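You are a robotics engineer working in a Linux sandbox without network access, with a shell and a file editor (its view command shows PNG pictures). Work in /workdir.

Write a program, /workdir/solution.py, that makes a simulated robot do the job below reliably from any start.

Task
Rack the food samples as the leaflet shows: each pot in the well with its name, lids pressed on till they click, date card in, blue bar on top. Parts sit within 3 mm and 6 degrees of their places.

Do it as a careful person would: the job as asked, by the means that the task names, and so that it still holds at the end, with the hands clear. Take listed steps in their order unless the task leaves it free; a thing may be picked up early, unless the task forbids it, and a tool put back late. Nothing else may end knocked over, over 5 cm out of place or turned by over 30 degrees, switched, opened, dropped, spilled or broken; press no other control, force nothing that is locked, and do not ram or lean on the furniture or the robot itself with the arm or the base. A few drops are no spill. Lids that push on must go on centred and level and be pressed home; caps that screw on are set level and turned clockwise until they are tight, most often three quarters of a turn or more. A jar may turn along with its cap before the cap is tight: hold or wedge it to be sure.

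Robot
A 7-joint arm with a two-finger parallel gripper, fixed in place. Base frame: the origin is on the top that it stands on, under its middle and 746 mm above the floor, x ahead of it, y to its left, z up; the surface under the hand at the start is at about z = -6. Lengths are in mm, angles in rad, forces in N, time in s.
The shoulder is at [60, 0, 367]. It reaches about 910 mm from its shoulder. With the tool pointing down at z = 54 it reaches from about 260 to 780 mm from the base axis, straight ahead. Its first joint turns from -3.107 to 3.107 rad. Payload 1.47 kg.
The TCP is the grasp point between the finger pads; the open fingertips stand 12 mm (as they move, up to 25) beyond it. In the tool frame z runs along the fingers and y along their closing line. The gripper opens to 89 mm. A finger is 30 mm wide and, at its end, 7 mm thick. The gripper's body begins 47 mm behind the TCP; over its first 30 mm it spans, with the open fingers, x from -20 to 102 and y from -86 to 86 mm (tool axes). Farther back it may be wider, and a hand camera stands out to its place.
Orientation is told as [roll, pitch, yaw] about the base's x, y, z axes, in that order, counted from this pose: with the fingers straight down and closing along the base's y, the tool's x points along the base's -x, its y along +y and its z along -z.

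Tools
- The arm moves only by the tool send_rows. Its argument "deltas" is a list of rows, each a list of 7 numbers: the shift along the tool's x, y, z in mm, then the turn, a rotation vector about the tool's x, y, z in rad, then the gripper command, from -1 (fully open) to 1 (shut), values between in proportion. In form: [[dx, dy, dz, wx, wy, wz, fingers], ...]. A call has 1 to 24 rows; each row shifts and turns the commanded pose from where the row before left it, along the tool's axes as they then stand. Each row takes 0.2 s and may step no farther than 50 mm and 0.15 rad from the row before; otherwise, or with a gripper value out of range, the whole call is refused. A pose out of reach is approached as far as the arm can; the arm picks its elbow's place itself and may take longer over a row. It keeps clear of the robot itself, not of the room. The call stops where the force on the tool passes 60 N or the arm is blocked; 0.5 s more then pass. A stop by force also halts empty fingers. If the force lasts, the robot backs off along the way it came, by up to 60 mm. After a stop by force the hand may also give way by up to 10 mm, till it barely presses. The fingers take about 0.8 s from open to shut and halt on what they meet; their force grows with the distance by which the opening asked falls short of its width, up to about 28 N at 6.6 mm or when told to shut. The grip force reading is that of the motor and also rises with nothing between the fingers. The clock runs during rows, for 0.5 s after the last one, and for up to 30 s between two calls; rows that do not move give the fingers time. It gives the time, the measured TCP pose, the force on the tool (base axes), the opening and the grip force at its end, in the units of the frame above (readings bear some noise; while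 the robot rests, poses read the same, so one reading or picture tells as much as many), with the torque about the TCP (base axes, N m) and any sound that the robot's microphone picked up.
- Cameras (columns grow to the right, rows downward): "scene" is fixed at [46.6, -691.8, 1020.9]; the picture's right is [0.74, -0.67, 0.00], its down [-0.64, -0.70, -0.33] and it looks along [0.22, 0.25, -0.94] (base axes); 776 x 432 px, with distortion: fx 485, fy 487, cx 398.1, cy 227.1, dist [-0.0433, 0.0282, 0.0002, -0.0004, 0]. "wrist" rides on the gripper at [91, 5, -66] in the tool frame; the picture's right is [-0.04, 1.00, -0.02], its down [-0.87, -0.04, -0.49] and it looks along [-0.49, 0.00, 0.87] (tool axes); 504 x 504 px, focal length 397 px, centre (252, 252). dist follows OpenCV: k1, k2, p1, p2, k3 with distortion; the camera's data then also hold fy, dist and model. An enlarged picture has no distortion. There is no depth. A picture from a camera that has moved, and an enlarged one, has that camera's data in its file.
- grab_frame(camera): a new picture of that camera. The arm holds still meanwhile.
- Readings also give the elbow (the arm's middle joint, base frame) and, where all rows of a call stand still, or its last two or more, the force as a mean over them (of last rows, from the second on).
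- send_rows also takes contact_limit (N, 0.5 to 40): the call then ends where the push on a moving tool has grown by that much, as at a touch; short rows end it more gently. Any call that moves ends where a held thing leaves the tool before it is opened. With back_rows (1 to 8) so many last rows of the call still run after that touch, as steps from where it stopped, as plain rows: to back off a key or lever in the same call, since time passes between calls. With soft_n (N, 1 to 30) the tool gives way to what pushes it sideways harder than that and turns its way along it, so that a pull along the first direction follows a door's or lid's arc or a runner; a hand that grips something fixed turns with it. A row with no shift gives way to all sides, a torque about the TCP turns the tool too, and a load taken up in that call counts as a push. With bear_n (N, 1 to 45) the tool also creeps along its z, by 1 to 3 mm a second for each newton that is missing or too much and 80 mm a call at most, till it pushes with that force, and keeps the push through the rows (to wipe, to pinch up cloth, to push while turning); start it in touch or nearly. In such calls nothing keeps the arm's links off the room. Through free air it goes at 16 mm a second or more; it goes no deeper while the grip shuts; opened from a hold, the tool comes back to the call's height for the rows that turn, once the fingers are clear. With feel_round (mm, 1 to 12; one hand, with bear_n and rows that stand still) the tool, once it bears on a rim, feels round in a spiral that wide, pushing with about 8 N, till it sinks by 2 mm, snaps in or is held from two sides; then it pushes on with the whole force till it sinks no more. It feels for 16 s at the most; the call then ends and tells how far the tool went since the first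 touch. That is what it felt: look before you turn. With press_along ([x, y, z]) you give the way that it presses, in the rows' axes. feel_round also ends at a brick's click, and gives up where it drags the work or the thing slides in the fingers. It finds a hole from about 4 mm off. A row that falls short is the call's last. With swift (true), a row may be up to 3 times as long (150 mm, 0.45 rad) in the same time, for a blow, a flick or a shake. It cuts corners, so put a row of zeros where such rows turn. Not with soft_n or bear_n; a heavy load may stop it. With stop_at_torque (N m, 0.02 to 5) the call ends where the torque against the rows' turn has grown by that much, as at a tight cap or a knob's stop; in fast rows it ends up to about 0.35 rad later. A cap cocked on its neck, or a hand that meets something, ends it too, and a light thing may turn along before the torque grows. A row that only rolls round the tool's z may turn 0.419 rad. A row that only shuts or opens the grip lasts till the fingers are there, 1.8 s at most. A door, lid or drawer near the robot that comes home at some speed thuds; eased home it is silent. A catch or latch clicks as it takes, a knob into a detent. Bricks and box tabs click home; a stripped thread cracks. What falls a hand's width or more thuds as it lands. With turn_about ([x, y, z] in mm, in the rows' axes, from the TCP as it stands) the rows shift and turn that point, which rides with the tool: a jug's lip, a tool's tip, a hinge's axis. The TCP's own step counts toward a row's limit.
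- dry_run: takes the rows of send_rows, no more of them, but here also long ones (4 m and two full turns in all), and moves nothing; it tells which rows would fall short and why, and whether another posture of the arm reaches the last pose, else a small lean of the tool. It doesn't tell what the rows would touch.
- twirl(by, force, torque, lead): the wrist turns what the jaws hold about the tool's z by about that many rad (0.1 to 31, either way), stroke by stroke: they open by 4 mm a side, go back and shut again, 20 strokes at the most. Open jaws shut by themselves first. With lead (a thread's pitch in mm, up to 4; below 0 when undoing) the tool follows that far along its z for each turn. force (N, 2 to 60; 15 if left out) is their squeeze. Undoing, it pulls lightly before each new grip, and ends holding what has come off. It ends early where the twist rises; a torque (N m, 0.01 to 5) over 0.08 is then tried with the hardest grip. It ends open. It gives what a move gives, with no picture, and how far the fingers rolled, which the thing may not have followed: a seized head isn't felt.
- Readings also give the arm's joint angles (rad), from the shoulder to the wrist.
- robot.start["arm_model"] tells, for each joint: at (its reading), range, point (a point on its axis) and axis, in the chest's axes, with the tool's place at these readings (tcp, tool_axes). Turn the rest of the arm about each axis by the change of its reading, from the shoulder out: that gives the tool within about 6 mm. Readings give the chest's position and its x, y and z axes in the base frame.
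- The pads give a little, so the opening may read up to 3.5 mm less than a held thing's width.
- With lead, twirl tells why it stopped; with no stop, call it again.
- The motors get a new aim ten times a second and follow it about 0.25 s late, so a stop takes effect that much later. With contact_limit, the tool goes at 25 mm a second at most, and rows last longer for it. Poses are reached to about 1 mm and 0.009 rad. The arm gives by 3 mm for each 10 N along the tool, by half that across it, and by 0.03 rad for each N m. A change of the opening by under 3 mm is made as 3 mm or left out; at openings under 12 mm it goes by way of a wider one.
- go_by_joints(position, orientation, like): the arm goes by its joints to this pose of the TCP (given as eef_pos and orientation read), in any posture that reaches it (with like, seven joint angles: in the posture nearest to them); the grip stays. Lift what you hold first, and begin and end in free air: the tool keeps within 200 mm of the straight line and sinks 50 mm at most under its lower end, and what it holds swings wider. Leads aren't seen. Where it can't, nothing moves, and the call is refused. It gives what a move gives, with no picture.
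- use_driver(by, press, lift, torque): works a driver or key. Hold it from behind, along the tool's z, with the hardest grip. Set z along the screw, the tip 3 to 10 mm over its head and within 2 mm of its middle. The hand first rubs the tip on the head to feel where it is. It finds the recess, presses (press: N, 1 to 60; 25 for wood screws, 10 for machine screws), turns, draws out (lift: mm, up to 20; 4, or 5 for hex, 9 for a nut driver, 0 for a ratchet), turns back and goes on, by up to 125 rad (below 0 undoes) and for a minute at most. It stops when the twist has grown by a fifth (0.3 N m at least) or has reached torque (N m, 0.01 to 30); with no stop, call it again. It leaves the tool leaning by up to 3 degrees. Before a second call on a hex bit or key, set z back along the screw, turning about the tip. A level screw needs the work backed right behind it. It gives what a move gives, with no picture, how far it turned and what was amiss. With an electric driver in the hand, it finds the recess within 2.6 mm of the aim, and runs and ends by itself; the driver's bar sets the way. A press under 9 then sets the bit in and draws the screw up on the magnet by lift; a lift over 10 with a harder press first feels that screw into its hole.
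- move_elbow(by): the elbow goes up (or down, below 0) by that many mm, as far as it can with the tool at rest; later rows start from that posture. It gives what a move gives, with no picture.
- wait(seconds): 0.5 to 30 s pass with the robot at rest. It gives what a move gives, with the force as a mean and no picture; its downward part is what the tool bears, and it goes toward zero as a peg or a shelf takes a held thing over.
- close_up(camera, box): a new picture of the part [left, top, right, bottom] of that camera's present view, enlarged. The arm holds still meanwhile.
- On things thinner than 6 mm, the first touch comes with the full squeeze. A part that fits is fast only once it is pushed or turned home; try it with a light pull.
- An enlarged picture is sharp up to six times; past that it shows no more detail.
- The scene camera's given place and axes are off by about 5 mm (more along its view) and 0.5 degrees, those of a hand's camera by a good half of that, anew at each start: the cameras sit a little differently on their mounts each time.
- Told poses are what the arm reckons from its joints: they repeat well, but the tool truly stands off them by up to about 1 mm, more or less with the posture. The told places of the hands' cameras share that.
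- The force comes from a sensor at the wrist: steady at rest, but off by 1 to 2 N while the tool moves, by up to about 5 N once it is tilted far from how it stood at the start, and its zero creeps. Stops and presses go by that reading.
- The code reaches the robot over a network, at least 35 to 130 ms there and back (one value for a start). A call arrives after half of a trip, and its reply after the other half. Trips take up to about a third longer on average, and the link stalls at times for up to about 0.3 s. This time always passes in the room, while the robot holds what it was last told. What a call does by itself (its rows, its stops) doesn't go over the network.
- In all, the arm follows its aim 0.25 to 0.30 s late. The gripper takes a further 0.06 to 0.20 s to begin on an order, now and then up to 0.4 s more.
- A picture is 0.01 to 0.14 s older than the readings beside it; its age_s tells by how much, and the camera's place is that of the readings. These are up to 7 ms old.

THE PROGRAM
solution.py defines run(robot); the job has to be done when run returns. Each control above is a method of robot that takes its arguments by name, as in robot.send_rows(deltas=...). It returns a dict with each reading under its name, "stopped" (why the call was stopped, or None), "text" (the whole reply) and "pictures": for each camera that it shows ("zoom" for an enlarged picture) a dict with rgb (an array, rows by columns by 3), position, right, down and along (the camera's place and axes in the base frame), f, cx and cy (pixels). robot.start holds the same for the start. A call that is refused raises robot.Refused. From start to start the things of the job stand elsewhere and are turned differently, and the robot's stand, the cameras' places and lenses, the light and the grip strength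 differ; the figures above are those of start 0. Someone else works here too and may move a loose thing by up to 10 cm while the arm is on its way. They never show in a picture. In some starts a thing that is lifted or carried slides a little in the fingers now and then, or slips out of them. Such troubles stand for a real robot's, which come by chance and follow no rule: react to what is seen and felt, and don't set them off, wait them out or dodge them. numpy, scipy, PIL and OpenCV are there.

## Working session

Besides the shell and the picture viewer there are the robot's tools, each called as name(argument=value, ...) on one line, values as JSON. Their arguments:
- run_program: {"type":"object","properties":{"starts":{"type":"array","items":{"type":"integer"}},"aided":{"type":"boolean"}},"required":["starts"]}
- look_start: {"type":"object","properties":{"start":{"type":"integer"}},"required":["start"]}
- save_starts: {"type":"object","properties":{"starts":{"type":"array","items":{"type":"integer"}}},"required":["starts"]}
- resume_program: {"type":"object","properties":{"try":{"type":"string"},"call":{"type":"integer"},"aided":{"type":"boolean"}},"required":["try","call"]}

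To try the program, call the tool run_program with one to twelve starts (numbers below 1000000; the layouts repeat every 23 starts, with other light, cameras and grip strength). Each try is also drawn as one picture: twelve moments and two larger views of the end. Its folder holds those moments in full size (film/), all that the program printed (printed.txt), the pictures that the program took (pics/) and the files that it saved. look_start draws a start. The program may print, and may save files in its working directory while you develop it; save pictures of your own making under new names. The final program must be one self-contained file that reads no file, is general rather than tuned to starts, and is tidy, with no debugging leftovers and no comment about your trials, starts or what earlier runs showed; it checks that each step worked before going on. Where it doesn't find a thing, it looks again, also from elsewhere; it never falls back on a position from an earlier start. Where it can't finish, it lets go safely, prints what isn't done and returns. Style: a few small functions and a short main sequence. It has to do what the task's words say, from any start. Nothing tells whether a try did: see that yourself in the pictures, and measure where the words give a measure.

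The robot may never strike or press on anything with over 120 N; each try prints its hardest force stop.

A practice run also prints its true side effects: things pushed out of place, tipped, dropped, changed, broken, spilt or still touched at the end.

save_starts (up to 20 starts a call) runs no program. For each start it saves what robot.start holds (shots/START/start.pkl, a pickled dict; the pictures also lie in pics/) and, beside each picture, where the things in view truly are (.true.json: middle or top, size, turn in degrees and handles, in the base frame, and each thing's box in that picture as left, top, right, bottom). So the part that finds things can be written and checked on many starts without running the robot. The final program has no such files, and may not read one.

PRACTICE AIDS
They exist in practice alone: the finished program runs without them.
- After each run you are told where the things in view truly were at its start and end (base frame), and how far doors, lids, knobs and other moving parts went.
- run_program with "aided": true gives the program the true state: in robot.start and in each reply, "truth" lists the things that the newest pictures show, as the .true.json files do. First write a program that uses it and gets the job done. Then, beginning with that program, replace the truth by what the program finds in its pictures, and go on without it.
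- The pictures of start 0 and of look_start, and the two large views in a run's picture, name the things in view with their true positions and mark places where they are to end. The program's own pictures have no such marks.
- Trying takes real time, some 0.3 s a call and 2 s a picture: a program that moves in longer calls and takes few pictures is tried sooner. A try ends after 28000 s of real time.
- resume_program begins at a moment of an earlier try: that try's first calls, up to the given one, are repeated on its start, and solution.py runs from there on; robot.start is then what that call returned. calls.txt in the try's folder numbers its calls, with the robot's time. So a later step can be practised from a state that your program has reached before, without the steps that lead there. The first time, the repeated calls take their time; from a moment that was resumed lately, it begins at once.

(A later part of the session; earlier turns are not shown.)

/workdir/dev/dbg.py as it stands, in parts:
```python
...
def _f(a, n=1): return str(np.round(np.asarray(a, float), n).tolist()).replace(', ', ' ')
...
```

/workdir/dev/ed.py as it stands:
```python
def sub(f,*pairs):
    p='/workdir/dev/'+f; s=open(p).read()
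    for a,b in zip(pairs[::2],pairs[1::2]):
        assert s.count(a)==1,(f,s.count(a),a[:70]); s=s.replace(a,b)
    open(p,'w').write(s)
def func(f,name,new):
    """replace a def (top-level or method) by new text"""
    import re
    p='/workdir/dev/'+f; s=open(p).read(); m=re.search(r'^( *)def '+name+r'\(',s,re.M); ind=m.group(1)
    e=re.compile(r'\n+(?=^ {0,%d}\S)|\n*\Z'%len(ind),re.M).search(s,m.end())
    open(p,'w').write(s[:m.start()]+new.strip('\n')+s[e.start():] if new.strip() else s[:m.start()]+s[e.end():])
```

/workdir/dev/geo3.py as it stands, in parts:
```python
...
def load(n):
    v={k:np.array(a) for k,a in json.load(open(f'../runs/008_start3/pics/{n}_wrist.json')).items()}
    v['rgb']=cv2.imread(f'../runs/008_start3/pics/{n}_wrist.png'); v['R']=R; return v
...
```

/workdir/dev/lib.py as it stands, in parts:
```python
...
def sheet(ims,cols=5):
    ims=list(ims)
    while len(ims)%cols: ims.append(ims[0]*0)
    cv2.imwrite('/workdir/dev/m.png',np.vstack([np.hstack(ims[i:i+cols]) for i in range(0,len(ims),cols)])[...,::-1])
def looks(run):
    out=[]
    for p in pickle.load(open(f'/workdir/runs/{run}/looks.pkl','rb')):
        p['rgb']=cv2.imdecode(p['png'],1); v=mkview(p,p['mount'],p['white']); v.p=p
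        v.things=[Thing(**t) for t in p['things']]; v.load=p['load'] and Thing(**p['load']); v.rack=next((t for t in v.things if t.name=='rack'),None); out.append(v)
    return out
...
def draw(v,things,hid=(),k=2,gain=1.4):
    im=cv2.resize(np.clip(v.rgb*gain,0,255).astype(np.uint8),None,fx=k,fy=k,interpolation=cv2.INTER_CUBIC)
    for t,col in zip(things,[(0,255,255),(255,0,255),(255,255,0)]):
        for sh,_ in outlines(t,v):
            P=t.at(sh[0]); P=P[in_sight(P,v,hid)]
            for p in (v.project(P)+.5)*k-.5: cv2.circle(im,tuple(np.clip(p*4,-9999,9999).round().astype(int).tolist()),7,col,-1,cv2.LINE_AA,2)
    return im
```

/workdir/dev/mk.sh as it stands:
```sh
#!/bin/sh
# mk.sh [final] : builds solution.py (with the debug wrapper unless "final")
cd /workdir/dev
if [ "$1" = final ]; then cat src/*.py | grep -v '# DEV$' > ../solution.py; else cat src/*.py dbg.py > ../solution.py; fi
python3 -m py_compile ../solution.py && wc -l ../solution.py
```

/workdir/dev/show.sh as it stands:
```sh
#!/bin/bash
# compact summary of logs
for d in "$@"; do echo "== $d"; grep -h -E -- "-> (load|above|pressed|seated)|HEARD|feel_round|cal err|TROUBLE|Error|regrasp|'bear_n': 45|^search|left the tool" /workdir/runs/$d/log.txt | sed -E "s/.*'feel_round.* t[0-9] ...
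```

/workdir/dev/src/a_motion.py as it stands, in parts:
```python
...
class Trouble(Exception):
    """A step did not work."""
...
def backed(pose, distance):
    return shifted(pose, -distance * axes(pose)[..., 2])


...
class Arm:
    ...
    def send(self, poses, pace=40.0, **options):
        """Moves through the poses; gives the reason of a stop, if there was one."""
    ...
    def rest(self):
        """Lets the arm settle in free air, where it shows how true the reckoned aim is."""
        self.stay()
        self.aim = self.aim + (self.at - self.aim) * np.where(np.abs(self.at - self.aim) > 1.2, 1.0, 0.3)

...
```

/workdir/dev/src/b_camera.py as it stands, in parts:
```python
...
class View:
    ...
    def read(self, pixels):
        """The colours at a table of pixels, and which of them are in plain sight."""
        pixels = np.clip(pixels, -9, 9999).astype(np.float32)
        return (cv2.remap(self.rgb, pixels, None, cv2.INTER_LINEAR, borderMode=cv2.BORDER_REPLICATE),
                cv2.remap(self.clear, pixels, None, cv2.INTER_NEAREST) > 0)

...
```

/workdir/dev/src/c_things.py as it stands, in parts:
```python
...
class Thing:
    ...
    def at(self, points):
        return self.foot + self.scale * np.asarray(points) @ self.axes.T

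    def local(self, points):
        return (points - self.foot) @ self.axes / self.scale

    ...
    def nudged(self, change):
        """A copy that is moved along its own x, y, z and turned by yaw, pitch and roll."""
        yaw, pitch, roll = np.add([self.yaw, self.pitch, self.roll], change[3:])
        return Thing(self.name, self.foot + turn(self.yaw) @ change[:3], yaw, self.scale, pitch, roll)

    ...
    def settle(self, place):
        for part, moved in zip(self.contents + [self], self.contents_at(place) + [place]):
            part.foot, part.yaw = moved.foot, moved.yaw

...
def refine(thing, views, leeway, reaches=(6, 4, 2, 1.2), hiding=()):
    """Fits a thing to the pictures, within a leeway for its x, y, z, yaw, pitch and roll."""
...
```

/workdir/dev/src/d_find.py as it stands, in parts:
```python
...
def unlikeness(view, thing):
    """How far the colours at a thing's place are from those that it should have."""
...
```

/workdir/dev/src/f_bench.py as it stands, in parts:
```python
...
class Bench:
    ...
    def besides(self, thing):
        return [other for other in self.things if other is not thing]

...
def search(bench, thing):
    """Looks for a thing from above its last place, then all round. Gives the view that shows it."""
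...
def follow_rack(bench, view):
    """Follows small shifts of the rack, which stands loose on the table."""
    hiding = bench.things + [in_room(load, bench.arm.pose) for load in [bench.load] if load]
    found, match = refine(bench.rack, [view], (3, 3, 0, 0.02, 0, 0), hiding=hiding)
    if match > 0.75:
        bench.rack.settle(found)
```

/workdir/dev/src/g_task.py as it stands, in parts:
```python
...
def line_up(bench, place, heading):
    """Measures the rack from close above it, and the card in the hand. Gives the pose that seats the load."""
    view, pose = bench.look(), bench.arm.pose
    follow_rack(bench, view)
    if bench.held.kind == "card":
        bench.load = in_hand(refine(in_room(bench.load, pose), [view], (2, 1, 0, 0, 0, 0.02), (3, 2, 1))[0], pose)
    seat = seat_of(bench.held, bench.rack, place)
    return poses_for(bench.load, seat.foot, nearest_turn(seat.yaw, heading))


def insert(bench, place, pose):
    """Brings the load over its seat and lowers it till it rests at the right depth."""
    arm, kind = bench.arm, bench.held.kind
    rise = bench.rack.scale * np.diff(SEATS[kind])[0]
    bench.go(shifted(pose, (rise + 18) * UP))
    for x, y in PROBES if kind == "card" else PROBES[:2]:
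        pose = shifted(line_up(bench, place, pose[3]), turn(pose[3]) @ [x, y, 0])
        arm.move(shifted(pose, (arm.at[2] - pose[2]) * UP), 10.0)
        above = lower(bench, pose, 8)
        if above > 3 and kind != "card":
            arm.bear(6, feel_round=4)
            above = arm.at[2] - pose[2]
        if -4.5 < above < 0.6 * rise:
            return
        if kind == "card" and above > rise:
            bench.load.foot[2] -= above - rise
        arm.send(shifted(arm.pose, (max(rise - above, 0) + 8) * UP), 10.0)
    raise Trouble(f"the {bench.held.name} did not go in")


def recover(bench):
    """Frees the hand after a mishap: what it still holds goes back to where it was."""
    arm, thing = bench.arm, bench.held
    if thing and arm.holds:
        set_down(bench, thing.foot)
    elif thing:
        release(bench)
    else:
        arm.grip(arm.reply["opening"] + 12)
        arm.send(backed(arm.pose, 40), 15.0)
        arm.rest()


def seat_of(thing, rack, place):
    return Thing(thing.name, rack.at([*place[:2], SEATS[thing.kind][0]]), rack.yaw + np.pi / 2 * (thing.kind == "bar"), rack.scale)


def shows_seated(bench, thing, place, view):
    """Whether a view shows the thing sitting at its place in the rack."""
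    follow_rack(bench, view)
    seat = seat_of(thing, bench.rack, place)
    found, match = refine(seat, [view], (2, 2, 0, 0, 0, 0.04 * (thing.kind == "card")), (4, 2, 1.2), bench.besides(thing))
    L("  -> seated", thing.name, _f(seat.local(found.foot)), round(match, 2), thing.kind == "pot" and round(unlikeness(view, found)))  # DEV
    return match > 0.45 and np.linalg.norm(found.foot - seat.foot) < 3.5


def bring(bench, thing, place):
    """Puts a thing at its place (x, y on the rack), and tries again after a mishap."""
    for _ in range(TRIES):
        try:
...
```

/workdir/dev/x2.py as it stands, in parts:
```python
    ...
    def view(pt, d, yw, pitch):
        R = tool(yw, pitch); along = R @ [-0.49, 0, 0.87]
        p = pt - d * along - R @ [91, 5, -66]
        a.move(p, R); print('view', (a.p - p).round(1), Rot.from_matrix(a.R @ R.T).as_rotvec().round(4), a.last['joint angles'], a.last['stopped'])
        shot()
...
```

run_program(starts=[21,7], aided=true)

```text
start 21: the program ran to its end; ended at 543 s after 343 calls; force stops 0; side effects: none; picture: runs/018_start21/film.png
truly, at the start (base frame, mm): sample rack middle [141.0, -383.0, 41.0], turned -95.0 degrees; stew sample pot middle [304.0, -363.0, 25.0], turned 144.0 degrees; rice sample pot middle [-32.0, -338.0, 25.0], turned -26.0 degrees; peas sample pot middle [257.0, -64.0, 25.0], turned -39.0 degrees; beetroot sample pot middle [153.0, 24.0, 25.0], turned 83.0 degrees; custard sample pot middle [306.0, -244.0, 25.0], turned 88.0 degrees; date card middle [282.0, -516.0, 55.0], turned -116.0 degrees; keeper bar middle [38.0, -354.0, 13.0], turned -92.0 degrees; pot lid middle [-90.0, -530.0, 5.0], turned 101.0 degrees; pot lid middle [154.0, -624.0, 5.0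], turned 57.0 degrees; pot lid middle [-47.0, -687.0, 5.0], turned 87.0 degrees; pot lid middle [126.0, -710.0, 5.0], turned -144.0 degrees; pot lid middle [52.0, -596.0, 5.0], turned -63.0 degrees; card stand middle [284.0, -517.0, 10.0], turned -116.0 degrees; leaflet middle [458.0, -261.0, 125.0], turned -88.0 degrees
truly, at the end (base frame, mm): sample rack middle [141.0, -383.0, 41.0], turned -95.0 degrees; date card middle [188.0, -387.0, 61.0], turned -95.0 degrees; keeper bar middle [142.0, -383.0, 80.0], turned 85.0 degrees; pot lid middle [148.0, -329.0, 59.0], turned 111.0 degrees; pot lid middle [137.0, -437.0, 59.0], turned 37.0 degrees; pot lid middle [143.0, -382.0, 59.0], turned 97.0 degrees; pot lid middle [153.0, -274.0, 59.0], turned -15.0 degrees; pot lid middle [133.0, -492.0, 59.0], turned -68.0 degrees; card stand middle [284.0, -517.0, 10.0], turned -116.0 degrees; leaflet middle [458.0, -261.0, 125.0], turned -88.0 degrees

start 7: the program ran to its end; ended at 655 s after 409 calls; force stops 0; side effects: none; picture: runs/018_start7/film.png
truly, at the start (base frame, mm): sample rack middle [419.0, 34.0, 39.0], turned -33.0 degrees; stew sample pot middle [519.0, 120.0, 24.0], turned -141.0 degrees; rice sample pot middle [298.0, -169.0, 24.0], turned 15.0 degrees; peas sample pot middle [254.0, 366.0, 24.0], turned 156.0 degrees; beetroot sample pot middle [394.0, 310.0, 24.0], turned 80.0 degrees; custard sample pot middle [442.0, 198.0, 24.0], turned -75.0 degrees; date card middle [637.0, -42.0, 53.0], turned -39.0 degrees; keeper bar middle [364.0, -66.0, 13.0], turned -39.0 degrees; pot lid middle [542.0, -207.0, 4.0], turned -55.0 degrees; pot lid middle [413.0, -226.0, 4.0], turned 55.0 degrees; pot lid middle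 [500.0, -275.0, 4.0], turned 60.0 degrees; pot lid middle [651.0, -127.0, 4.0], turned -98.0 degrees; pot lid middle [629.0, -258.0, 4.0], turned -101.0 degrees; leaflet middle [704.0, 190.0, 121.0], turned -38.0 degrees; card stand middle [638.0, -40.0, 9.0], turned -39.0 degrees
truly, at the end (base frame, mm): sample rack middle [419.0, 34.0, 39.0], turned -33.0 degrees; stew sample pot middle [330.0, 94.0, 34.0], turned 169.0 degrees; rice sample pot middle [375.0, 66.0, 34.0], turned 12.0 degrees; peas sample pot middle [420.0, 35.0, 34.0], turned 63.0 degrees; custard sample pot middle [510.0, -24.0, 34.0], turned -108.0 degrees; date card middle [637.0, -42.0, 53.0], turned -39.0 degrees; keeper bar middle [364.0, -66.0, 13.0], turned -39.0 degrees; pot lid middle [375.0, 66.0, 56.0], turned -59.0 degrees; pot lid middle [420.0, 35.0, 56.0], turned 50.0 degrees; pot lid middle [330.0, 94.0, 56.0], turned 117.0 degrees; pot lid middle [650.0, -125.0, 4.0], turned -103.0 degrees; pot lid middle [629.0, -258.0, 4.0], turned -101.0 degrees; card stand middle [638.0, -40.0, 9.0], turned -39.0 degrees; leaflet middle [704.0, 190.0, 121.0], turned -38.0 degrees
Stopped: the lid is not in its place. Not done: lids, date card, bar.
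```

```bash
cd /workdir; dev/show.sh 018_start21 018_start7;  n=$(grep -n "^bring lid" runs/018_start7/log.txt | tail -1 | cut -d: -f1); tail -n +$n runs/018_start7/log.txt | cut -c1-170 | sed -E 's/ q\[[^]]*\]//' | head -18; grep -A3 "^take lid" runs/018_start7/log.txt | grep -o "w[0-9.]*/[1-9][0-9]"
```

```text
== 018_start21
  cal err[-1 -0.5 -0.5] 0 t 0 dyaw -0 0.953 [1.5 2.7 -0 -1.9 -2.4 -0.2] 0.99 | stew [-0.8 0.1 0] 0.1 t 0 | above 0.6 | seated stew [0.1 -0 0] 0.88 3 | rice [-1.8 -0.5 -0.1] -0.1 t 0 | above 0.1 | seated rice [0.8 -0.1 0] 0.92 5 | REGRASP | above 0.3 | peas [-1.4 0.4 -1] 0 t 0 | above -0.1 | seated peas [0.2 -0.3 0] 0.88 3 | REGRASP | above -0 | beetroot [-1.9 0 -0.5] 0.2 t 0 | above 0.3 | seated beetroot [0.2 -0.1 0] 0.9 1 | custard [-2 -0.3 -0.3] 0.2 t 0 | above -0.1 | seated custard [1.9 0.2 0] 0.86 1 | lid [-0.4 -0.5 -0.3] 0.2 t 0 | above 0.8 | seated lid [-1.4 -0.5 0] 1 False | above -0.5 | pressed [-0.1, -0.1, 0] | lid [-1.1 -0.1 0.3] 0.3 t 0 | above 0.8 | seated lid [0.8 0.7 0] 1 False | above -0.3 | pressed [-0.6, 4.3, 13.6] | lid [-1.3 -0.1 0.5] -0.2 t 0 | above 1.2 | seated lid [-0.1 0.4 0] 0.93 False | above -0.8 | pressed [-0.3, 6.3, 26] | lid [-0.7 0 0.2] 0 t 0 | above 0.7 | seated lid [-0.2 -0.1 0] 0.93 False | above -0.6 | pressed [-0.9, 5.3, 18.2] | lid [-1 0 -0.6] 0 t 0 | above 0.8 | seated lid [-0.5 -0.3 0] 1 False | above -0.6 | pressed [-1, 5.6, 16.3] | search rack | card [-0.2 -0.2 -0.3] 0.1 t 0 dyaw -0.4 | above 0.5 | seated card [0.5 1.4 0] 0.46 False | bar [-0.7 1.1 0.1] 0 t 0 dyaw -0.2 | above 0.9 | seated bar [-0.3 -0.2 0] 0.88 False | search rack | 
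== 018_start7
  cal err[-0.3 -0.2 -1.1] 0 t 0 dyaw -0.4 0.934 [-0.7 2.7 1.9 0.4 -1.3 -7.5] 0.99 | stew [1.9 -0.1 -1.6] 0 t 0 | above 0.2 | seated stew [-1.4 0.4 0] 0.88 2 | rice [-1.4 -0.3 -1.5] 0.3 t 0 | above -0.4 | seated rice [0 -0.7 0] 0.88 2 | peas [0.5 -0.6 -0.9] 0 t 0 | above 0.6 | seated peas [-1.1 -0.2 0] 0.82 1 | !! TROUBLE in take the beetroot is not between the fingers | search rack | seated beetroot [0.4 0.9 0] 0.65 41 | custard [0.4 -0.6 -1.1] -0.1 t 0 | above -0.2 | seated custard [0.2 -0.7 0] 0.86 1 | lid [-1 -0.5 -1.3] 0 t 0 | above 8.7 | FEEL it sank and bears agai | seated lid [-1.1 -0.6 0] 1 False | above -0.3 | pressed [-3.2, -1, 18] | lid [0.1 -0.6 -1.9] 0.2 t 0 | above -0.4 | seated lid [0.2 1 0] 0.95 False | above 1.9 | pressed [-4.3, -0.5, 18.8] | lid [-0.5 -0.6 -2] 0.4 t 0 | above 6.9 | FEEL it sank and bears agai | seated lid [-0.3 -0.2 0] 0.95 False | above 0.2 | pressed [-2.7, -0.3, 15.2] | lid [-0.5 -0.9 -2] 0.4 t 0 | above -7.2 | lid [-0.1 -0.8 -1.6] 0.4 t 0 | above -7 | !! TROUBLE in insert the lid did not go in | above -0 | search rack | seated lid [0 0 0] 0 False | search lid | lid [0.2 -0.6 -1.4] 0 t 0 | above -8.1 | lid [0 -0.9 -1.4] 0 t 0 | above -8.7 | !! TROUBLE in insert the lid did not go in | above 0.1 | search rack | seated lid [-0.1 -3.6 0] 0.05 False | search lid | lid [0.7 -0.5 -1] 0.1 t 0 | above -8 | lid [0.6 -0.2 -2] 0.1 t 0 | above -8.3 | !! TROUBLE in insert the lid did not go in | above 0.2 | search rack | seated lid [0 0 0] 0 False | search lid | lid [-0.1 -0.1 -1.8] 0.1 t 0 | above -6.9 | lid [-0.2 -0.2 -2.2] 0.1 t 0 | above -6.7 | !! TROUBLE in insert the lid did not go in | above -0.2 | search rack | seated lid [0 -4 0] 0.09 False | search lid | lid [-0.8 -0.7 -1.5] 0.2 t 0 | above -8.8 | lid [-0.1 -0.4 -1.3] 0.2 t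 0 | above -8.8 | !! TROUBLE in insert the lid did not go in | above -0.1 | search rack | seated lid [0 0 0] 0 False | search lid | lid [-0.4 -0.6 -1.6] -0.1 t 0 | above -9.1 | lid [0.5 -0.9 -1.7] -0.1 t 0 | above -8.1 | !! TROUBLE in insert the lid did not go in | above 0.4 | search rack | seated lid [0 0 0] 0 False | search lid | !! TROUBLE in bring the lid is not in its place | 
bring lid
approach lid lid
    #211 send 1  t330 [420.5 34.0 158.1] [0.0 -0.0 2.62] F[0.0 0.0 -0.0] w67.9/0  
plan_grasp lid lid
  -> [649.15 -126.98 22.03 -1.05 0.0] stretch 536 spin -0.8 
    #212 send 11  t333 [648.3 -127.1 90.6] [0.0 0.0 2.09] F[0.0 0.0 -0.0] w67.9/0  
    #213 send 1  t334 [648.5 -126.6 91.1] [0.0 0.0 2.09] F[0.0 1.0 -0.0] w67.9/0  
    look 39 #214
recognise lid
      refine lid d [-0.3 1.4 0.0] m 1.00 err[-0.8 0.3 -1.3] tilt 0.0/0.0 true 0
  -> err[-0.8 0.3 -1.3] tilt 0.0/0.0 true 0
take lid lid
    #215 send 1  t335 [650.2 -127.1 81.2] [0.0 0.0 2.09] F[0.0 0.0 -0.0] w67.9/0  
    #216 send 12 {'contact_limit': 8.0} t338 [649.8 -127.2 21.5] [0.0 0.0 2.09] F[0.0 1.0 -0.0] w67.9/0  
    #217 send 1  t340 [650.1 -127.1 21.7] [0.0 0.0 2.09] F[-0.0 1.0 2.0] w44.9/19  
    #218 send 4  t342 [649.9 -126.9 42.2] [0.0 0.0 2.09] F[0.0 0.0 -0.0] w44.9/19  
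insert
    #219 send 14  t345 [464.2 5.4 102.2] [0.0 -0.01 2.56] F[0.0 0.0 -0.0] w44.9/19  
w45.2/20
w45.2/20
w44.9/19
w44.9/19
w44.9/19
w44.5/19
w44.5/19
w44.5/19
w44.5/19
```

```bash
cd /workdir; n=$(grep -n "^bring beet" runs/018_start7/log.txt | tail -1 | cut -d: -f1); tail -n +$n runs/018_start7/log.txt | cut -c1-170 | sed -E 's/ q\[[^]]*\]//' | head -34; grep "moved beet" runs/018_start7/log.txt
```

```text
bring beetroot
approach beetroot beetroot
    #98 send 1  t156 [420.0 34.7 129.7] [0.0 0.0 2.56] F[-0.0 0.0 0.0] w60.8/0  
plan_grasp beetroot beetroot
  -> [395.24 308.45 48.91 0.79 0.0] stretch 386 spin 0.0 
    #99 send 13  t159 [395.1 308.8 119.0] [0.0 -0.0 -2.36] F[-0.0 1.0 0.0] w60.8/0  
    #100 send 1  t160 [394.9 308.5 118.7] [0.0 -0.0 -2.36] F[-0.0 0.0 0.0] w60.8/0  
    look 22 #101
recognise beetroot
      refine beetroot d [2.1 -0.5 0.0] m 0.86 err[1.0 -0.6 -1.4] tilt 0.0/0.0 true 0
  -> err[1.0 -0.6 -1.4] tilt 0.0/0.0 true 0
take beetroot beetroot
    #102 send 1  t161 [394.8 309.4 108.7] [0.0 -0.0 -2.36] F[-0.0 0.0 0.0] w60.8/0  
    #103 send 13 {'contact_limit': 8.0} t164 [394.8 309.6 49.2] [0.0 -0.0 -2.36] F[-0.0 0.0 1.0] w60.8/0  
    #104 send 1  t166 [394.7 309.4 48.9] [0.0 -0.0 -2.36] F[-0.0 0.0 0.0] w34.7/0  
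!! TROUBLE in take the beetroot is not between the fingers
recover
    #105 send 1  t166 [394.8 309.4 48.9] [0.0 -0.0 -2.36] F[-0.0 0.0 0.0] w46.8/0  
    #106 send 3  t168 [394.5 309.2 89.2] [0.0 0.0 -2.36] F[-0.0 0.0 0.0] w46.8/0  
    #107 send 1  t169 [394.7 309.3 89.0] [0.0 -0.0 -2.36] F[-0.0 0.0 0.0] w46.8/0  
search rack
    #108 send 9  t171 [434.5 346.2 345.5] [0.0 0.0 -2.4] F[-0.0 0.0 0.0] w46.8/0  
    #109 send 19  t176 [431.1 32.8 357.4] [-0.0 0.3 -3.04] F[0.0 0.0 0.0] w46.8/0  
    #110 send 1  t176 [431.4 33.1 357.7] [-0.0 0.3 -3.04] F[0.0 0.0 0.0] w46.8/0  
      moved beetroot sample pot [394.0, 310.0, 24.0] [378.0, 375.0, 24.0] tilt 0
    look 23 #111
recognise rack
      refine rack d [-0.3 2.8 0.0] m 0.92 err[-0.4 -0.1 -1.1] tilt 0.0/0.0 true 0 dyaw -0.3
  -> err[-0.4 -0.1 -1.1] tilt 0.0/0.0 true 0 dyaw -0.3
shows_seated beetroot
      refine rack d [-0.1 0.0 0.0] m 0.91 err[-0.4 -0.1 -1.1] tilt 0.0/0.0 true 0 dyaw -0.3
      refine beetroot d [0.4 0.9 0.0] m 0.65 err[275.5 -259.9 8.9] tilt 0.0/0.0 true 0
  -> seated beetroot [0.4 0.9 0.0] 0.65 41
bring custard
      moved beetroot sample pot [394.0, 310.0, 24.0] [378.0, 375.0, 24.0] tilt 0
```

```bash
cd /workdir/dev; cat > t1.py <<'E'
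from lib import *
ims=[]
for run in ('018_start21','015_start6','015_start21','015_start7'):
    L=looks(run); i=[i for i,v in enumerate(L) if v.load and v.load.name=='card'][-1]
    for v in (L[i+1],L[-1]):
        rack=v.rack; hid=[t for t in v.things if t.name!='card']
        rack=refine(rack,[v],(3,3,0,.02,0,0),hiding=v.things)[0]
        seat=Thing('card',rack.at([0,45,11]),rack.yaw,rack.scale)
        r=[refine(seat.nudged([0,12*l,0,0,0,l]),[v],(1,1,0,0,0,.03),(3,2,1.2),hid) for l in (-.05,0,.05)]
        print(run,[(seat.local(f.foot)[:2].round(1),round(f.roll,3),round(m,2)) for f,m in r])
        ims.append(draw(v,[max(r,key=lambda p:p[1])[0]],hid,k=1))
sheet(ims[::2]+ims[1::2],4)
E
python3 t1.py | sed 's/np.float64//g; s/array//g'
```

```text
018_start21 [(([ 0.5, -0.6]), (-0.059), (0.98)), (([0.3, 1.3]), (-0.004), (0.44)), (([-0.9,  3.8]), (0.083), (0.34))]
018_start21 [(([-0.1, -1. ]), (-0.07), (0.95)), (([ 1. , -0.4]), (-0.009), (0.86)), (([1.6, 0.5]), (0.028), (0.73))]
015_start6 [(([0.7, 0.3]), (-0.03), (0.97)), (([0.7, 1.7]), (0.004), (0.59)), (([0. , 2.6]), (0.037), (0.36))]
015_start6 [(([ 0. , -0.6]), (-0.05), (0.0)), (([0., 0.]), (0.0), (0.0)), (([-0. ,  0.6]), (0.05), (0.0))]
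015_start21 [(([ 0.9, -0.5]), (-0.067), (0.29)), (([0., 0.]), (0.0), (0.0)), (([0. , 0.5]), (0.041), (0.05))]
015_start21 [(([ 0.7, -0.7]), (-0.049), (0.05)), (([ 0.6, -0. ]), (0.001), (0.05)), (([0.4, 0.6]), (0.051), (0.05))]
015_start7 [(([ 0.4, -1.1]), (-0.04), (0.21)), (([-0.1, -2.1]), (-0.005), (0.13)), (([ 0.4, -3.4]), (0.019), (0.65))]
015_start7 [(([1.3, 1.3]), (-0.056), (0.4)), (([-0. ,  0.8]), (-0.009), (0.51)), (([-0.8,  2.1]), (0.068), (0.4))]
```

View /workdir/dev/m.png

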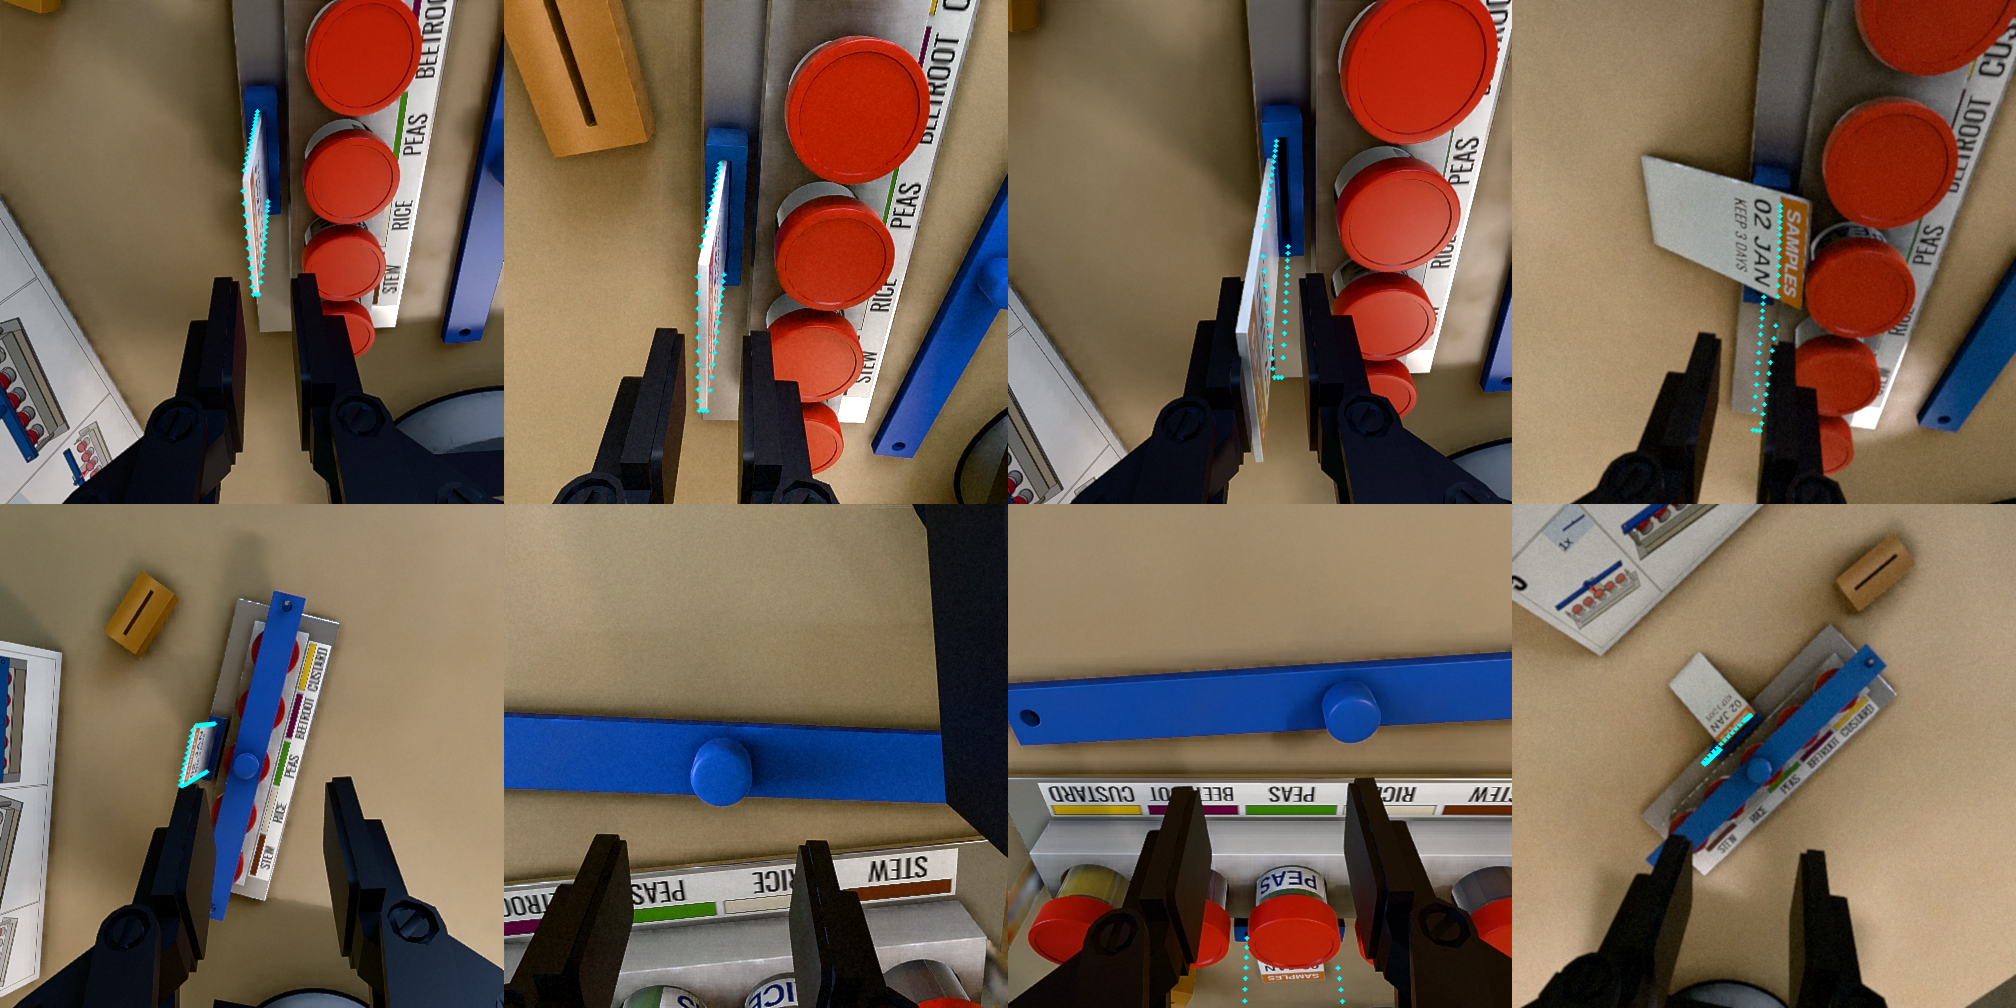

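```bash
cd /workdir/dev; cat > e1.py <<'E'
from ed import *
f='src/g_task.py'
func(f,'shows_seated','''
def shows_seated(bench, thing, place, view):
    """Whether a view shows the thing sitting at its place in the rack; the card may lean either way in its slot."""
    follow_rack(bench, view)
    seat, card = seat_of(thing, bench.rack, place), thing.kind == "card"
    found, match = max((refine(seat.nudged([0, 12 * lean, 0, 0, 0, lean]), [view], (2, 2, 0, 0, 0, 0.03 * card),
                               (3.5, 2, 1.2), bench.besides(thing)) for lean in ((-0.055, 0, 0.055) if card else (0,))),
                       key=lambda pair: pair[1])
    L("  -> seated", thing.name, _f(seat.local(found.foot)[:2]), round(match, 2), round(unlikeness(view, found)) if thing.kind == "pot" else '')  # DEV
    return (match > (0.68 if card else 0.45) and np.linalg.norm(found.foot - seat.foot) < 4
            and (thing.kind != "pot" or unlikeness(view, found) < 20))
''')
sub(f,'''    follow_rack(bench, view)
    if bench.held''','''    if follow_rack(bench, view) < 0.4:
        raise Trouble("the rack is not where it was")
    if bench.held''','''    if thing and arm.holds:
        set_down''','''    if thing and arm.holds:
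        arm.send(backed(arm.pose, 40), 15.0)
        arm.rest()
        set_down''')
sub('src/f_bench.py','''which stands loose on the table."""''','''which stands loose on the table. Gives how well it matches the view."""''','''        bench.rack.settle(found)
''','''        bench.rack.settle(found)
    return match
''')
E
python3 e1.py; ./mk.sh; cat > brief.py <<'E'
# brief.py PATTERN : one line of statistics and the unusual events per run
import glob,re,sys,numpy as np
for d in sorted(glob.glob('/workdir/runs/'+sys.argv[1])):
    try: T=open(d+'/log.txt').read()
    except: continue
    ev=[];cur=''
    for l in T.splitlines():
        if l.startswith('bring'): cur=l.split()[1][:4]
        if l.startswith('press'): cur='press'
        if m:=re.match(r'\s+#(\d+)',l): n=m[1]
        if 'TROUBLE' in l and 'in bring' not in l or 'HEARD' in l or 'Error' in l: ev.append(f'#{n} '+l.replace('!! ','').replace('TROUBLE in ','')[:75])
        elif l.startswith('search') and 'rack' not in l: ev.append(l)
        elif 'regrasp' in l: ev.append('regrasp')
        elif 'feel_round' in l: ev.append('feel')
        elif 'passed its limit' in l: ev.append(f'#{n} {cur} FORCE '+re.search(r'limit at (\d+)',l)[1])
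        elif (m:=re.search(r'-> above (\S+)',l)) and abs(float(m[1]))>2.5: ev.append(f'{cur} {m[1]}')
    S={}
    for k,x,y,m,u in re.findall(r'seated (\w+) \[(\S+) (\S+)\] (\S+) (\d*)',T):
        S.setdefault(k if k in('lid','card','bar') else 'pot',[]).append((np.hypot(float(x),float(y)),-float(m),float(u or 0)))
    rm=[float(m) for m in re.findall(r'refine rack d .*? m (\S+)',T)]
    print(d.split('/')[-1],' '.join(f'{k}:d{np.max(v,0)[0]:.1f},m{-np.max(v,0)[1]:.2f}'+(f',u{np.max(v,0)[2]:.0f}' if k=='pot' else '') for k,v in S.items()),'rack',sorted(rm)[:2],'|',' | '.join(ev))
E
```

```text
1233 ../solution.py
```

run_program(starts=[7,6,1,15,18,22,5,16], aided=true)

```text
start 7: the program ran to its end; ended at 518 s after 313 calls; force stops 0; side effects: none; picture: runs/019_start7/film.png
truly, at the start (base frame, mm): sample rack middle [419.0, 34.0, 39.0], turned -33.0 degrees; stew sample pot middle [519.0, 120.0, 24.0], turned -141.0 degrees; rice sample pot middle [298.0, -169.0, 24.0], turned 15.0 degrees; peas sample pot middle [254.0, 366.0, 24.0], turned 156.0 degrees; beetroot sample pot middle [394.0, 310.0, 24.0], turned 80.0 degrees; custard sample pot middle [442.0, 198.0, 24.0], turned -75.0 degrees; date card middle [637.0, -42.0, 53.0], turned -39.0 degrees; keeper bar middle [364.0, -66.0, 13.0], turned -39.0 degrees; pot lid middle [542.0, -207.0, 4.0], turned -55.0 degrees; pot lid middle [413.0, -226.0, 4.0], turned 55.0 degrees; pot lid middle [500.0, -275.0, 4.0], turned 60.0 degrees; pot lid middle [651.0, -127.0, 4.0], turned -98.0 degrees; pot lid middle [629.0, -258.0, 4.0], turned -101.0 degrees; leaflet middle [704.0, 190.0, 121.0], turned -38.0 degrees; card stand middle [638.0, -40.0, 9.0], turned -39.0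 degrees
truly, at the end (base frame, mm): sample rack middle [419.0, 34.0, 39.0], turned -33.0 degrees; stew sample pot middle [329.0, 95.0, 34.0], turned -179.0 degrees; rice sample pot middle [374.0, 65.0, 34.0], turned 23.0 degrees; peas sample pot middle [420.0, 35.0, 34.0], turned 63.0 degrees; beetroot sample pot middle [466.0, 6.0, 34.0], turned 5.0 degrees; custard sample pot middle [510.0, -24.0, 34.0], turned -109.0 degrees; date card middle [441.0, 68.0, 59.0], turned -33.0 degrees; keeper bar middle [419.0, 35.0, 77.0], turned -33.0 degrees; pot lid middle [420.0, 35.0, 56.0], turned -56.0 degrees; pot lid middle [374.0, 65.0, 56.0], turned 48.0 degrees; pot lid middle [329.0, 95.0, 56.0], turned 118.0 degrees; pot lid middle [510.0, -24.0, 56.0], turned -72.0 degrees; pot lid middle [466.0, 6.0, 56.0], turned -104.0 degrees; card stand middle [638.0, -40.0, 9.0], turned -39.0 degrees; leaflet middle [704.0, 190.0, 121.0], turned -38.0 degrees

start 6: the program ran to its end; ended at 642 s after 448 calls; force stops 0; side effects: none; picture: runs/019_start6/film.png
truly, at the start (base frame, mm): sample rack middle [237.0, -252.0, 44.0], turned -96.0 degrees; stew sample pot middle [426.0, -89.0, 28.0], turned 170.0 degrees; rice sample pot middle [478.0, -8.0, 28.0], turned 13.0 degrees; peas sample pot middle [424.0, 86.0, 28.0], turned -63.0 degrees; beetroot sample pot middle [179.0, 42.0, 28.0], turned -109.0 degrees; date card middle [346.0, -331.0, 59.0], turned -84.0 degrees; keeper bar middle [131.0, -202.0, 15.0], turned -104.0 degrees; pot lid middle [81.0, -449.0, 6.0], turned -81.0 degrees; pot lid middle [151.0, -478.0, 6.0], turned 0.0 degrees; pot lid middle [-10.0, -569.0, 6.0], turned -121.0 degrees; pot lid middle [51.0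, -266.0, 6.0], turned 68.0 degrees; pot lid middle [340.0, -465.0, 6.0], turned 144.0 degrees; leaflet middle [544.0, -320.0, 134.0], turned -105.0 degrees; card stand middle [343.0, -332.0, 12.0], turned -84.0 degrees
truly, at the end (base frame, mm): sample rack middle [237.0, -252.0, 44.0], turned -96.0 degrees; rice sample pot middle [245.0, -195.0, 39.0], turned -85.0 degrees; peas sample pot middle [240.0, -253.0, 39.0], turned -174.0 degrees; beetroot sample pot middle [477.0, -137.0, 20.0], turned -26.0 degrees; keeper bar middle [131.0, -202.0, 15.0], turned -104.0 degrees; pot lid middle [81.0, -449.0, 6.0], turned -81.0 degrees; pot lid middle [151.0, -478.0, 6.0], turned 0.0 degrees; pot lid middle [-10.0, -569.0, 6.0], turned -121.0 degrees; pot lid middle [51.0, -266.0, 6.0], turned 68.0 degrees; pot lid middle [340.0, -465.0, 6.0], turned 144.0 degrees
Stopped: the beetroot is not in its place. Not done: pots, lids, date card, bar.

start 1: the program ran to its end; ended at 562 s after 338 calls; force stops 0; side effects: none; picture: runs/019_start1/film.png
truly, at the start (base frame, mm): sample rack middle [294.0, 355.0, 36.0], turned 6.0 degrees; stew sample pot middle [235.0, 512.0, 19.0], turned 119.0 degrees; rice sample pot middle [-163.0, 350.0, 19.0], turned 47.0 degrees; peas sample pot middle [66.0, 283.0, 19.0], turned -46.0 degrees; beetroot sample pot middle [310.0, 115.0, 19.0], turned 87.0 degrees; custard sample pot middle [-25.0, 351.0, 19.0], turned 128.0 degrees; date card middle [343.0, 503.0, 51.0], turned 32.0 degrees; keeper bar middle [266.0, 237.0, 7.0], turned -2.0 degrees; pot lid middle [405.0, 115.0, -2.0], turned -101.0 degrees; pot lid middle [508.0, 412.0, -2.0], turned 46.0 degrees; pot lid middle [569.0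, 284.0, -2.0], turned -96.0 degrees; pot lid middle [539.0, 515.0, -2.0], turned 88.0 degrees; pot lid middle [662.0, 390.0, -2.0], turned -147.0 degrees; card stand middle [342.0, 505.0, 3.0], turned 32.0 degrees; leaflet middle [139.0, 641.0, 125.0], turned 11.0 degrees
truly, at the end (base frame, mm): sample rack middle [294.0, 357.0, 36.0], turned 6.0 degrees; stew sample pot middle [179.0, 347.0, 31.0], turned -41.0 degrees; rice sample pot middle [236.0, 353.0, 31.0], turned -72.0 degrees; peas sample pot middle [293.0, 359.0, 31.0], turned -133.0 degrees; beetroot sample pot middle [351.0, 363.0, 31.0], turned 62.0 degrees; custard sample pot middle [409.0, 370.0, 31.0], turned 23.0 degrees; date card middle [290.0, 401.0, 58.0], turned 6.0 degrees; keeper bar middle [293.0, 360.0, 77.0], turned 6.0 degrees; pot lid middle [409.0, 370.0, 55.0], turned -110.0 degrees; pot lid middle [351.0, 363.0, 55.0], turned 38.0 degrees; pot lid middle [236.0, 353.0, 55.0], turned -126.0 degrees; pot lid middle [293.0, 359.0, 55.0], turned 49.0 degrees; pot lid middle [179.0, 347.0, 55.0], turned -172.0 degrees; card stand middle [342.0, 505.0, 3.0], turned 32.0 degrees; leaflet middle [139.0, 641.0, 125.0], turned 11.0 degrees

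start 15: the program ran to its end; ended at 934 s after 514 calls; force stops 0; side effects: none; picture: runs/019_start15/film.png
truly, at the start (base frame, mm): sample rack middle [516.0, 282.0, 41.0], turned -121.0 degrees; stew sample pot middle [295.0, 287.0, 25.0], turned 45.0 degrees; rice sample pot middle [636.0, 247.0, 25.0], turned -176.0 degrees; peas sample pot middle [314.0, 460.0, 25.0], turned 96.0 degrees; beetroot sample pot middle [807.0, 401.0, 25.0], turned -8.0 degrees; custard sample pot middle [691.0, 503.0, 25.0], turned 134.0 degrees; date card middle [541.0, 64.0, 56.0], turned -103.0 degrees; keeper bar middle [411.0, 291.0, 13.0], turned -119.0 degrees; pot lid middle [320.0, 93.0, 4.0], turned -50.0 degrees; pot lid middle [331.0, -41.0, 4.0], turned 26.0 degrees; pot lid middle [429.0, -102.0, 4.0], turned -49.0 degrees; pot lid middle [184.0, 269.0, 4.0], turned 0.0 degrees; pot lid middle [402.0, 35.0, 4.0], turned -43.0 degrees
truly, at the end (base frame, mm): sample rack middle [516.0, 282.0, 41.0], turned -121.0 degrees; rice sample pot middle [547.0, 330.0, 36.0], turned -148.0 degrees; peas sample pot middle [518.0, 282.0, 36.0], turned 100.0 degrees; beetroot sample pot middle [488.0, 233.0, 36.0], turned -47.0 degrees; custard sample pot middle [458.0, 183.0, 36.0], turned 92.0 degrees; date card middle [541.0, 64.0, 56.0], turned -103.0 degrees; keeper bar middle [411.0, 290.0, 13.0], turned -119.0 degrees; pot lid middle [488.0, 233.0, 60.0], turned -66.0 degrees; pot lid middle [575.0, 378.0, 60.0], turned 102.0 degrees; pot lid middle [547.0, 330.0, 60.0], turned 23.0 degrees; pot lid middle [289.0, 283.0, 4.0], turned 150.0 degrees; pot lid middle [518.0, 282.0, 60.0], turned 16.0 degrees
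Stopped: the lid is not in its place. Not done: lids, date card, bar.

start 18: the program ran to its end; ended at 1828 s after 1213 calls; force stops 0; side effects: none; picture: runs/019_start18/film.png
truly, at the start (base frame, mm): sample rack middle [359.0, 291.0, 45.0], turned -98.0 degrees; stew sample pot middle [159.0, 392.0, 27.0], turned -52.0 degrees; rice sample pot middle [223.0, 503.0, 27.0], turned 63.0 degrees; peas sample pot middle [390.0, 725.0, 27.0], turned 124.0 degrees; beetroot sample pot middle [540.0, 485.0, 27.0], turned -12.0 degrees; custard sample pot middle [429.0, 562.0, 27.0], turned 179.0 degrees; date card middle [443.0, 100.0, 60.0], turned -110.0 degrees; keeper bar middle [241.0, 212.0, 14.0], turned -101.0 degrees; pot lid middle [159.0, 6.0, 5.0], turned -97.0 degrees; pot lid middle [324.0, -93.0, 5.0], turned -140.0 degrees; pot lid middle [474.0, 282.0, 5.0], turned 39.0 degrees; pot lid middle [338.0, 62.0, 5.0], turned -152.0 degrees; pot lid middle [128.0, 325.0, 5.0], turned -130.0 degrees; card stand middle [446.0, 99.0, 11.0], turned -110.0 degrees; leaflet middle [661.0, 285.0, 138.0], turned -101.0 degrees
truly, at the end (base frame, mm): sample rack middle [366.0, 301.0, 45.0], turned -97.0 degrees; peas sample pot middle [367.0, 299.0, 39.0], turned 145.0 degrees; beetroot sample pot middle [361.0, 239.0, 39.0], turned 28.0 degrees; custard sample pot middle [353.0, 178.0, 39.0], turned -158.0 degrees; date card middle [418.0, 293.0, 68.0], turned -98.0 degrees; keeper bar middle [241.0, 212.0, 14.0], turned -101.0 degrees; pot lid middle [353.0, 178.0, 64.0], turned -60.0 degrees; pot lid middle [375.0, 360.0, 64.0], turned -45.0 degrees; pot lid middle [367.0, 299.0, 64.0], turned 136.0 degrees; pot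 lid middle [361.0, 239.0, 64.0], turned -9.0 degrees; pot lid middle [383.0, 421.0, 64.0], turned -121.0 degrees
Stopped: the bar is not in its place. Not done: bar.

start 22: the program ran to its end; ended at 159 s after 96 calls; force stops 0; side effects: none; picture: runs/019_start22/film.png
truly, at the start (base frame, mm): sample rack middle [558.0, -162.0, 38.0], turned -180.0 degrees; stew sample pot middle [828.0, 4.0, 20.0], turned -167.0 degrees; rice sample pot middle [609.0, -269.0, 20.0], turned 152.0 degrees; peas sample pot middle [721.0, 76.0, 20.0], turned -11.0 degrees; beetroot sample pot middle [830.0, -143.0, 20.0], turned -114.0 degrees; custard sample pot middle [848.0, -306.0, 20.0], turned 135.0 degrees; date card middle [443.0, -298.0, 53.0], turned -170.0 degrees; keeper bar middle [493.0, -24.0, 7.0], turned -164.0 degrees; pot lid middle [413.0, 56.0, -2.0], turned -111.0 degrees; pot lid middle [237.0, -387.0, -2.0], turned -95.0 degrees; pot lid middle [276.0, 52.0, -2.0], turned -32.0 degrees; pot lid middle [266.0, -142.0, -2.0], turned 6.0 degrees; pot lid middle [196.0, -147.0, -2.0], turned 166.0 degrees
truly, at the end (base frame, mm): sample rack middle [588.0, -172.0, 38.0], turned -171.0 degrees; stew sample pot middle [235.0, -307.0, 13.0], turned 84.0 degrees; rice sample pot middle [618.0, -271.0, 20.0], turned 141.0 degrees; peas sample pot middle [721.0, 76.0, 20.0], turned -11.0 degrees; beetroot sample pot middle [830.0, -143.0, 20.0], turned -114.0 degrees; custard sample pot middle [848.0, -306.0, 20.0], turned 135.0 degrees; date card middle [711.0, -236.0, -2.0], turned 79.0 degrees; keeper bar middle [493.0, -24.0, 7.0], turned -164.0 degrees; pot lid middle [413.0, 56.0, -2.0], turned -111.0 degrees;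 pot lid middle [237.0, -387.0, -2.0], turned -95.0 degrees; pot lid middle [276.0, 52.0, -2.0], turned -32.0 degrees; pot lid middle [266.0, -142.0, -2.0], turned 6.0 degrees; pot lid middle [196.0, -147.0, -2.0], turned 166.0 degrees; leaflet middle [557.0, -422.0, 132.0], turned -169.0 degrees; card stand middle [554.0, -283.0, 3.0], turned -174.0 degrees
Stopped: the hand did not arrive (None). Not done: pots, lids, date card, bar.

start 5: the program ran to its end; ended at 222 s after 122 calls; force stops 0; side effects: none; picture: runs/019_start5/film.png
truly, at the start (base frame, mm): sample rack middle [401.0, 309.0, 45.0], turned 0.0 degrees; stew sample pot middle [76.0, 441.0, 28.0], turned 107.0 degrees; rice sample pot middle [262.0, 126.0, 28.0], turned -66.0 degrees; peas sample pot middle [7.0, 400.0, 28.0], turned -22.0 degrees; beetroot sample pot middle [156.0, 400.0, 28.0], turned 92.0 degrees; custard sample pot middle [68.0, 256.0, 28.0], turned -39.0 degrees; date card middle [467.0, 441.0, 61.0], turned 4.0 degrees; keeper bar middle [419.0, 207.0, 14.0], turned 2.0 degrees; pot lid middle [656.0, 277.0, 5.0], turned 21.0 degrees; pot lid middle [793.0, 384.0, 5.0], turned 36.0 degrees; pot lid middle [660.0, 412.0, 5.0], turned -68.0 degrees; pot lid middle [395.0, 58.0, 5.0], turned -109.0 degrees; pot lid middle [673.0, 71.0, 5.0], turned -150.0 degrees
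truly, at the end (base frame, mm): sample rack middle [401.0, 309.0, 45.0], turned 0.0 degrees; stew sample pot middle [276.0, 310.0, 40.0], turned 76.0 degrees; rice sample pot middle [339.0, 310.0, 40.0], turned -71.0 degrees; peas sample pot middle [-12.0, 360.0, 20.0], turned 23.0 degrees; beetroot sample pot middle [60.0, 421.0, 20.0], turned 116.0 degrees; custard sample pot middle [68.0, 256.0, 28.0], turned -39.0 degrees; date card middle [467.0, 441.0, 61.0], turned 4.0 degrees; keeper bar middle [419.0, 207.0, 14.0], turned 2.0 degrees; pot lid middle [656.0, 277.0, 5.0], turned 21.0 degrees; pot lid middle [793.0, 384.0, 5.0], turned 36.0 degrees; pot lid middle [660.0, 412.0, 5.0], turned -68.0 degrees; pot lid middle [395.0, 58.0, 5.0], turned -109.0 degrees; pot lid middle [673.0, 71.0, 5.0], turned -150.0 degrees; leaflet middle [332.0, 612.0, 141.0], turned 4.0 degrees
Stopped: the hand did not arrive (None). Not done: pots, lids, date card, bar.

start 16: the program ran to its end; ended at 560 s after 348 calls; force stops 0; side effects: none; picture: runs/019_start16/film.png
truly, at the start (base frame, mm): sample rack middle [335.0, 397.0, 41.0], turned 16.0 degrees; stew sample pot middle [368.0, 157.0, 23.0], turned 149.0 degrees; rice sample pot middle [66.0, 255.0, 23.0], turned 6.0 degrees; peas sample pot middle [379.0, 238.0, 23.0], turned -148.0 degrees; beetroot sample pot middle [236.0, 498.0, 23.0], turned 115.0 degrees; custard sample pot middle [-8.0, 452.0, 23.0], turned 125.0 degrees; date card middle [494.0, 569.0, 56.0], turned 14.0 degrees; keeper bar middle [375.0, 294.0, 10.0], turned 12.0 degrees; pot lid middle [521.0, 192.0, 0.0], turned -34.0 degrees; pot lid middle [611.0, 280.0, 0.0], turned 77.0 degrees; pot lid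 middle [318.0, 536.0, 0.0], turned -156.0 degrees; pot lid middle [681.0, 499.0, 0.0], turned 4.0 degrees; pot lid middle [731.0, 417.0, 0.0], turned -150.0 degrees; card stand middle [495.0, 566.0, 6.0], turned 14.0 degrees
truly, at the end (base frame, mm): sample rack middle [335.0, 397.0, 41.0], turned 16.0 degrees; stew sample pot middle [214.0, 365.0, 35.0], turned 120.0 degrees; rice sample pot middle [275.0, 383.0, 35.0], turned -68.0 degrees; peas sample pot middle [335.0, 400.0, 35.0], turned 151.0 degrees; beetroot sample pot middle [396.0, 416.0, 35.0], turned 72.0 degrees; custard sample pot middle [455.0, 435.0, 35.0], turned 34.0 degrees; date card middle [322.0, 443.0, 64.0], turned 16.0 degrees; keeper bar middle [335.0, 399.0, 85.0], turned 16.0 degrees; pot lid middle [335.0, 400.0, 61.0], turned -48.0 degrees; pot lid middle [396.0, 416.0, 61.0], turned 79.0 degrees; pot lid middle [214.0, 365.0, 61.0], turned -110.0 degrees; pot lid middle [275.0, 383.0, 61.0], turned -71.0 degrees; pot lid middle [455.0, 435.0, 61.0], turned -164.0 degrees; leaflet middle [277.0, 694.0, 136.0], turned 14.0 degrees; card stand middle [495.0, 566.0, 6.0], turned 14.0 degrees
```

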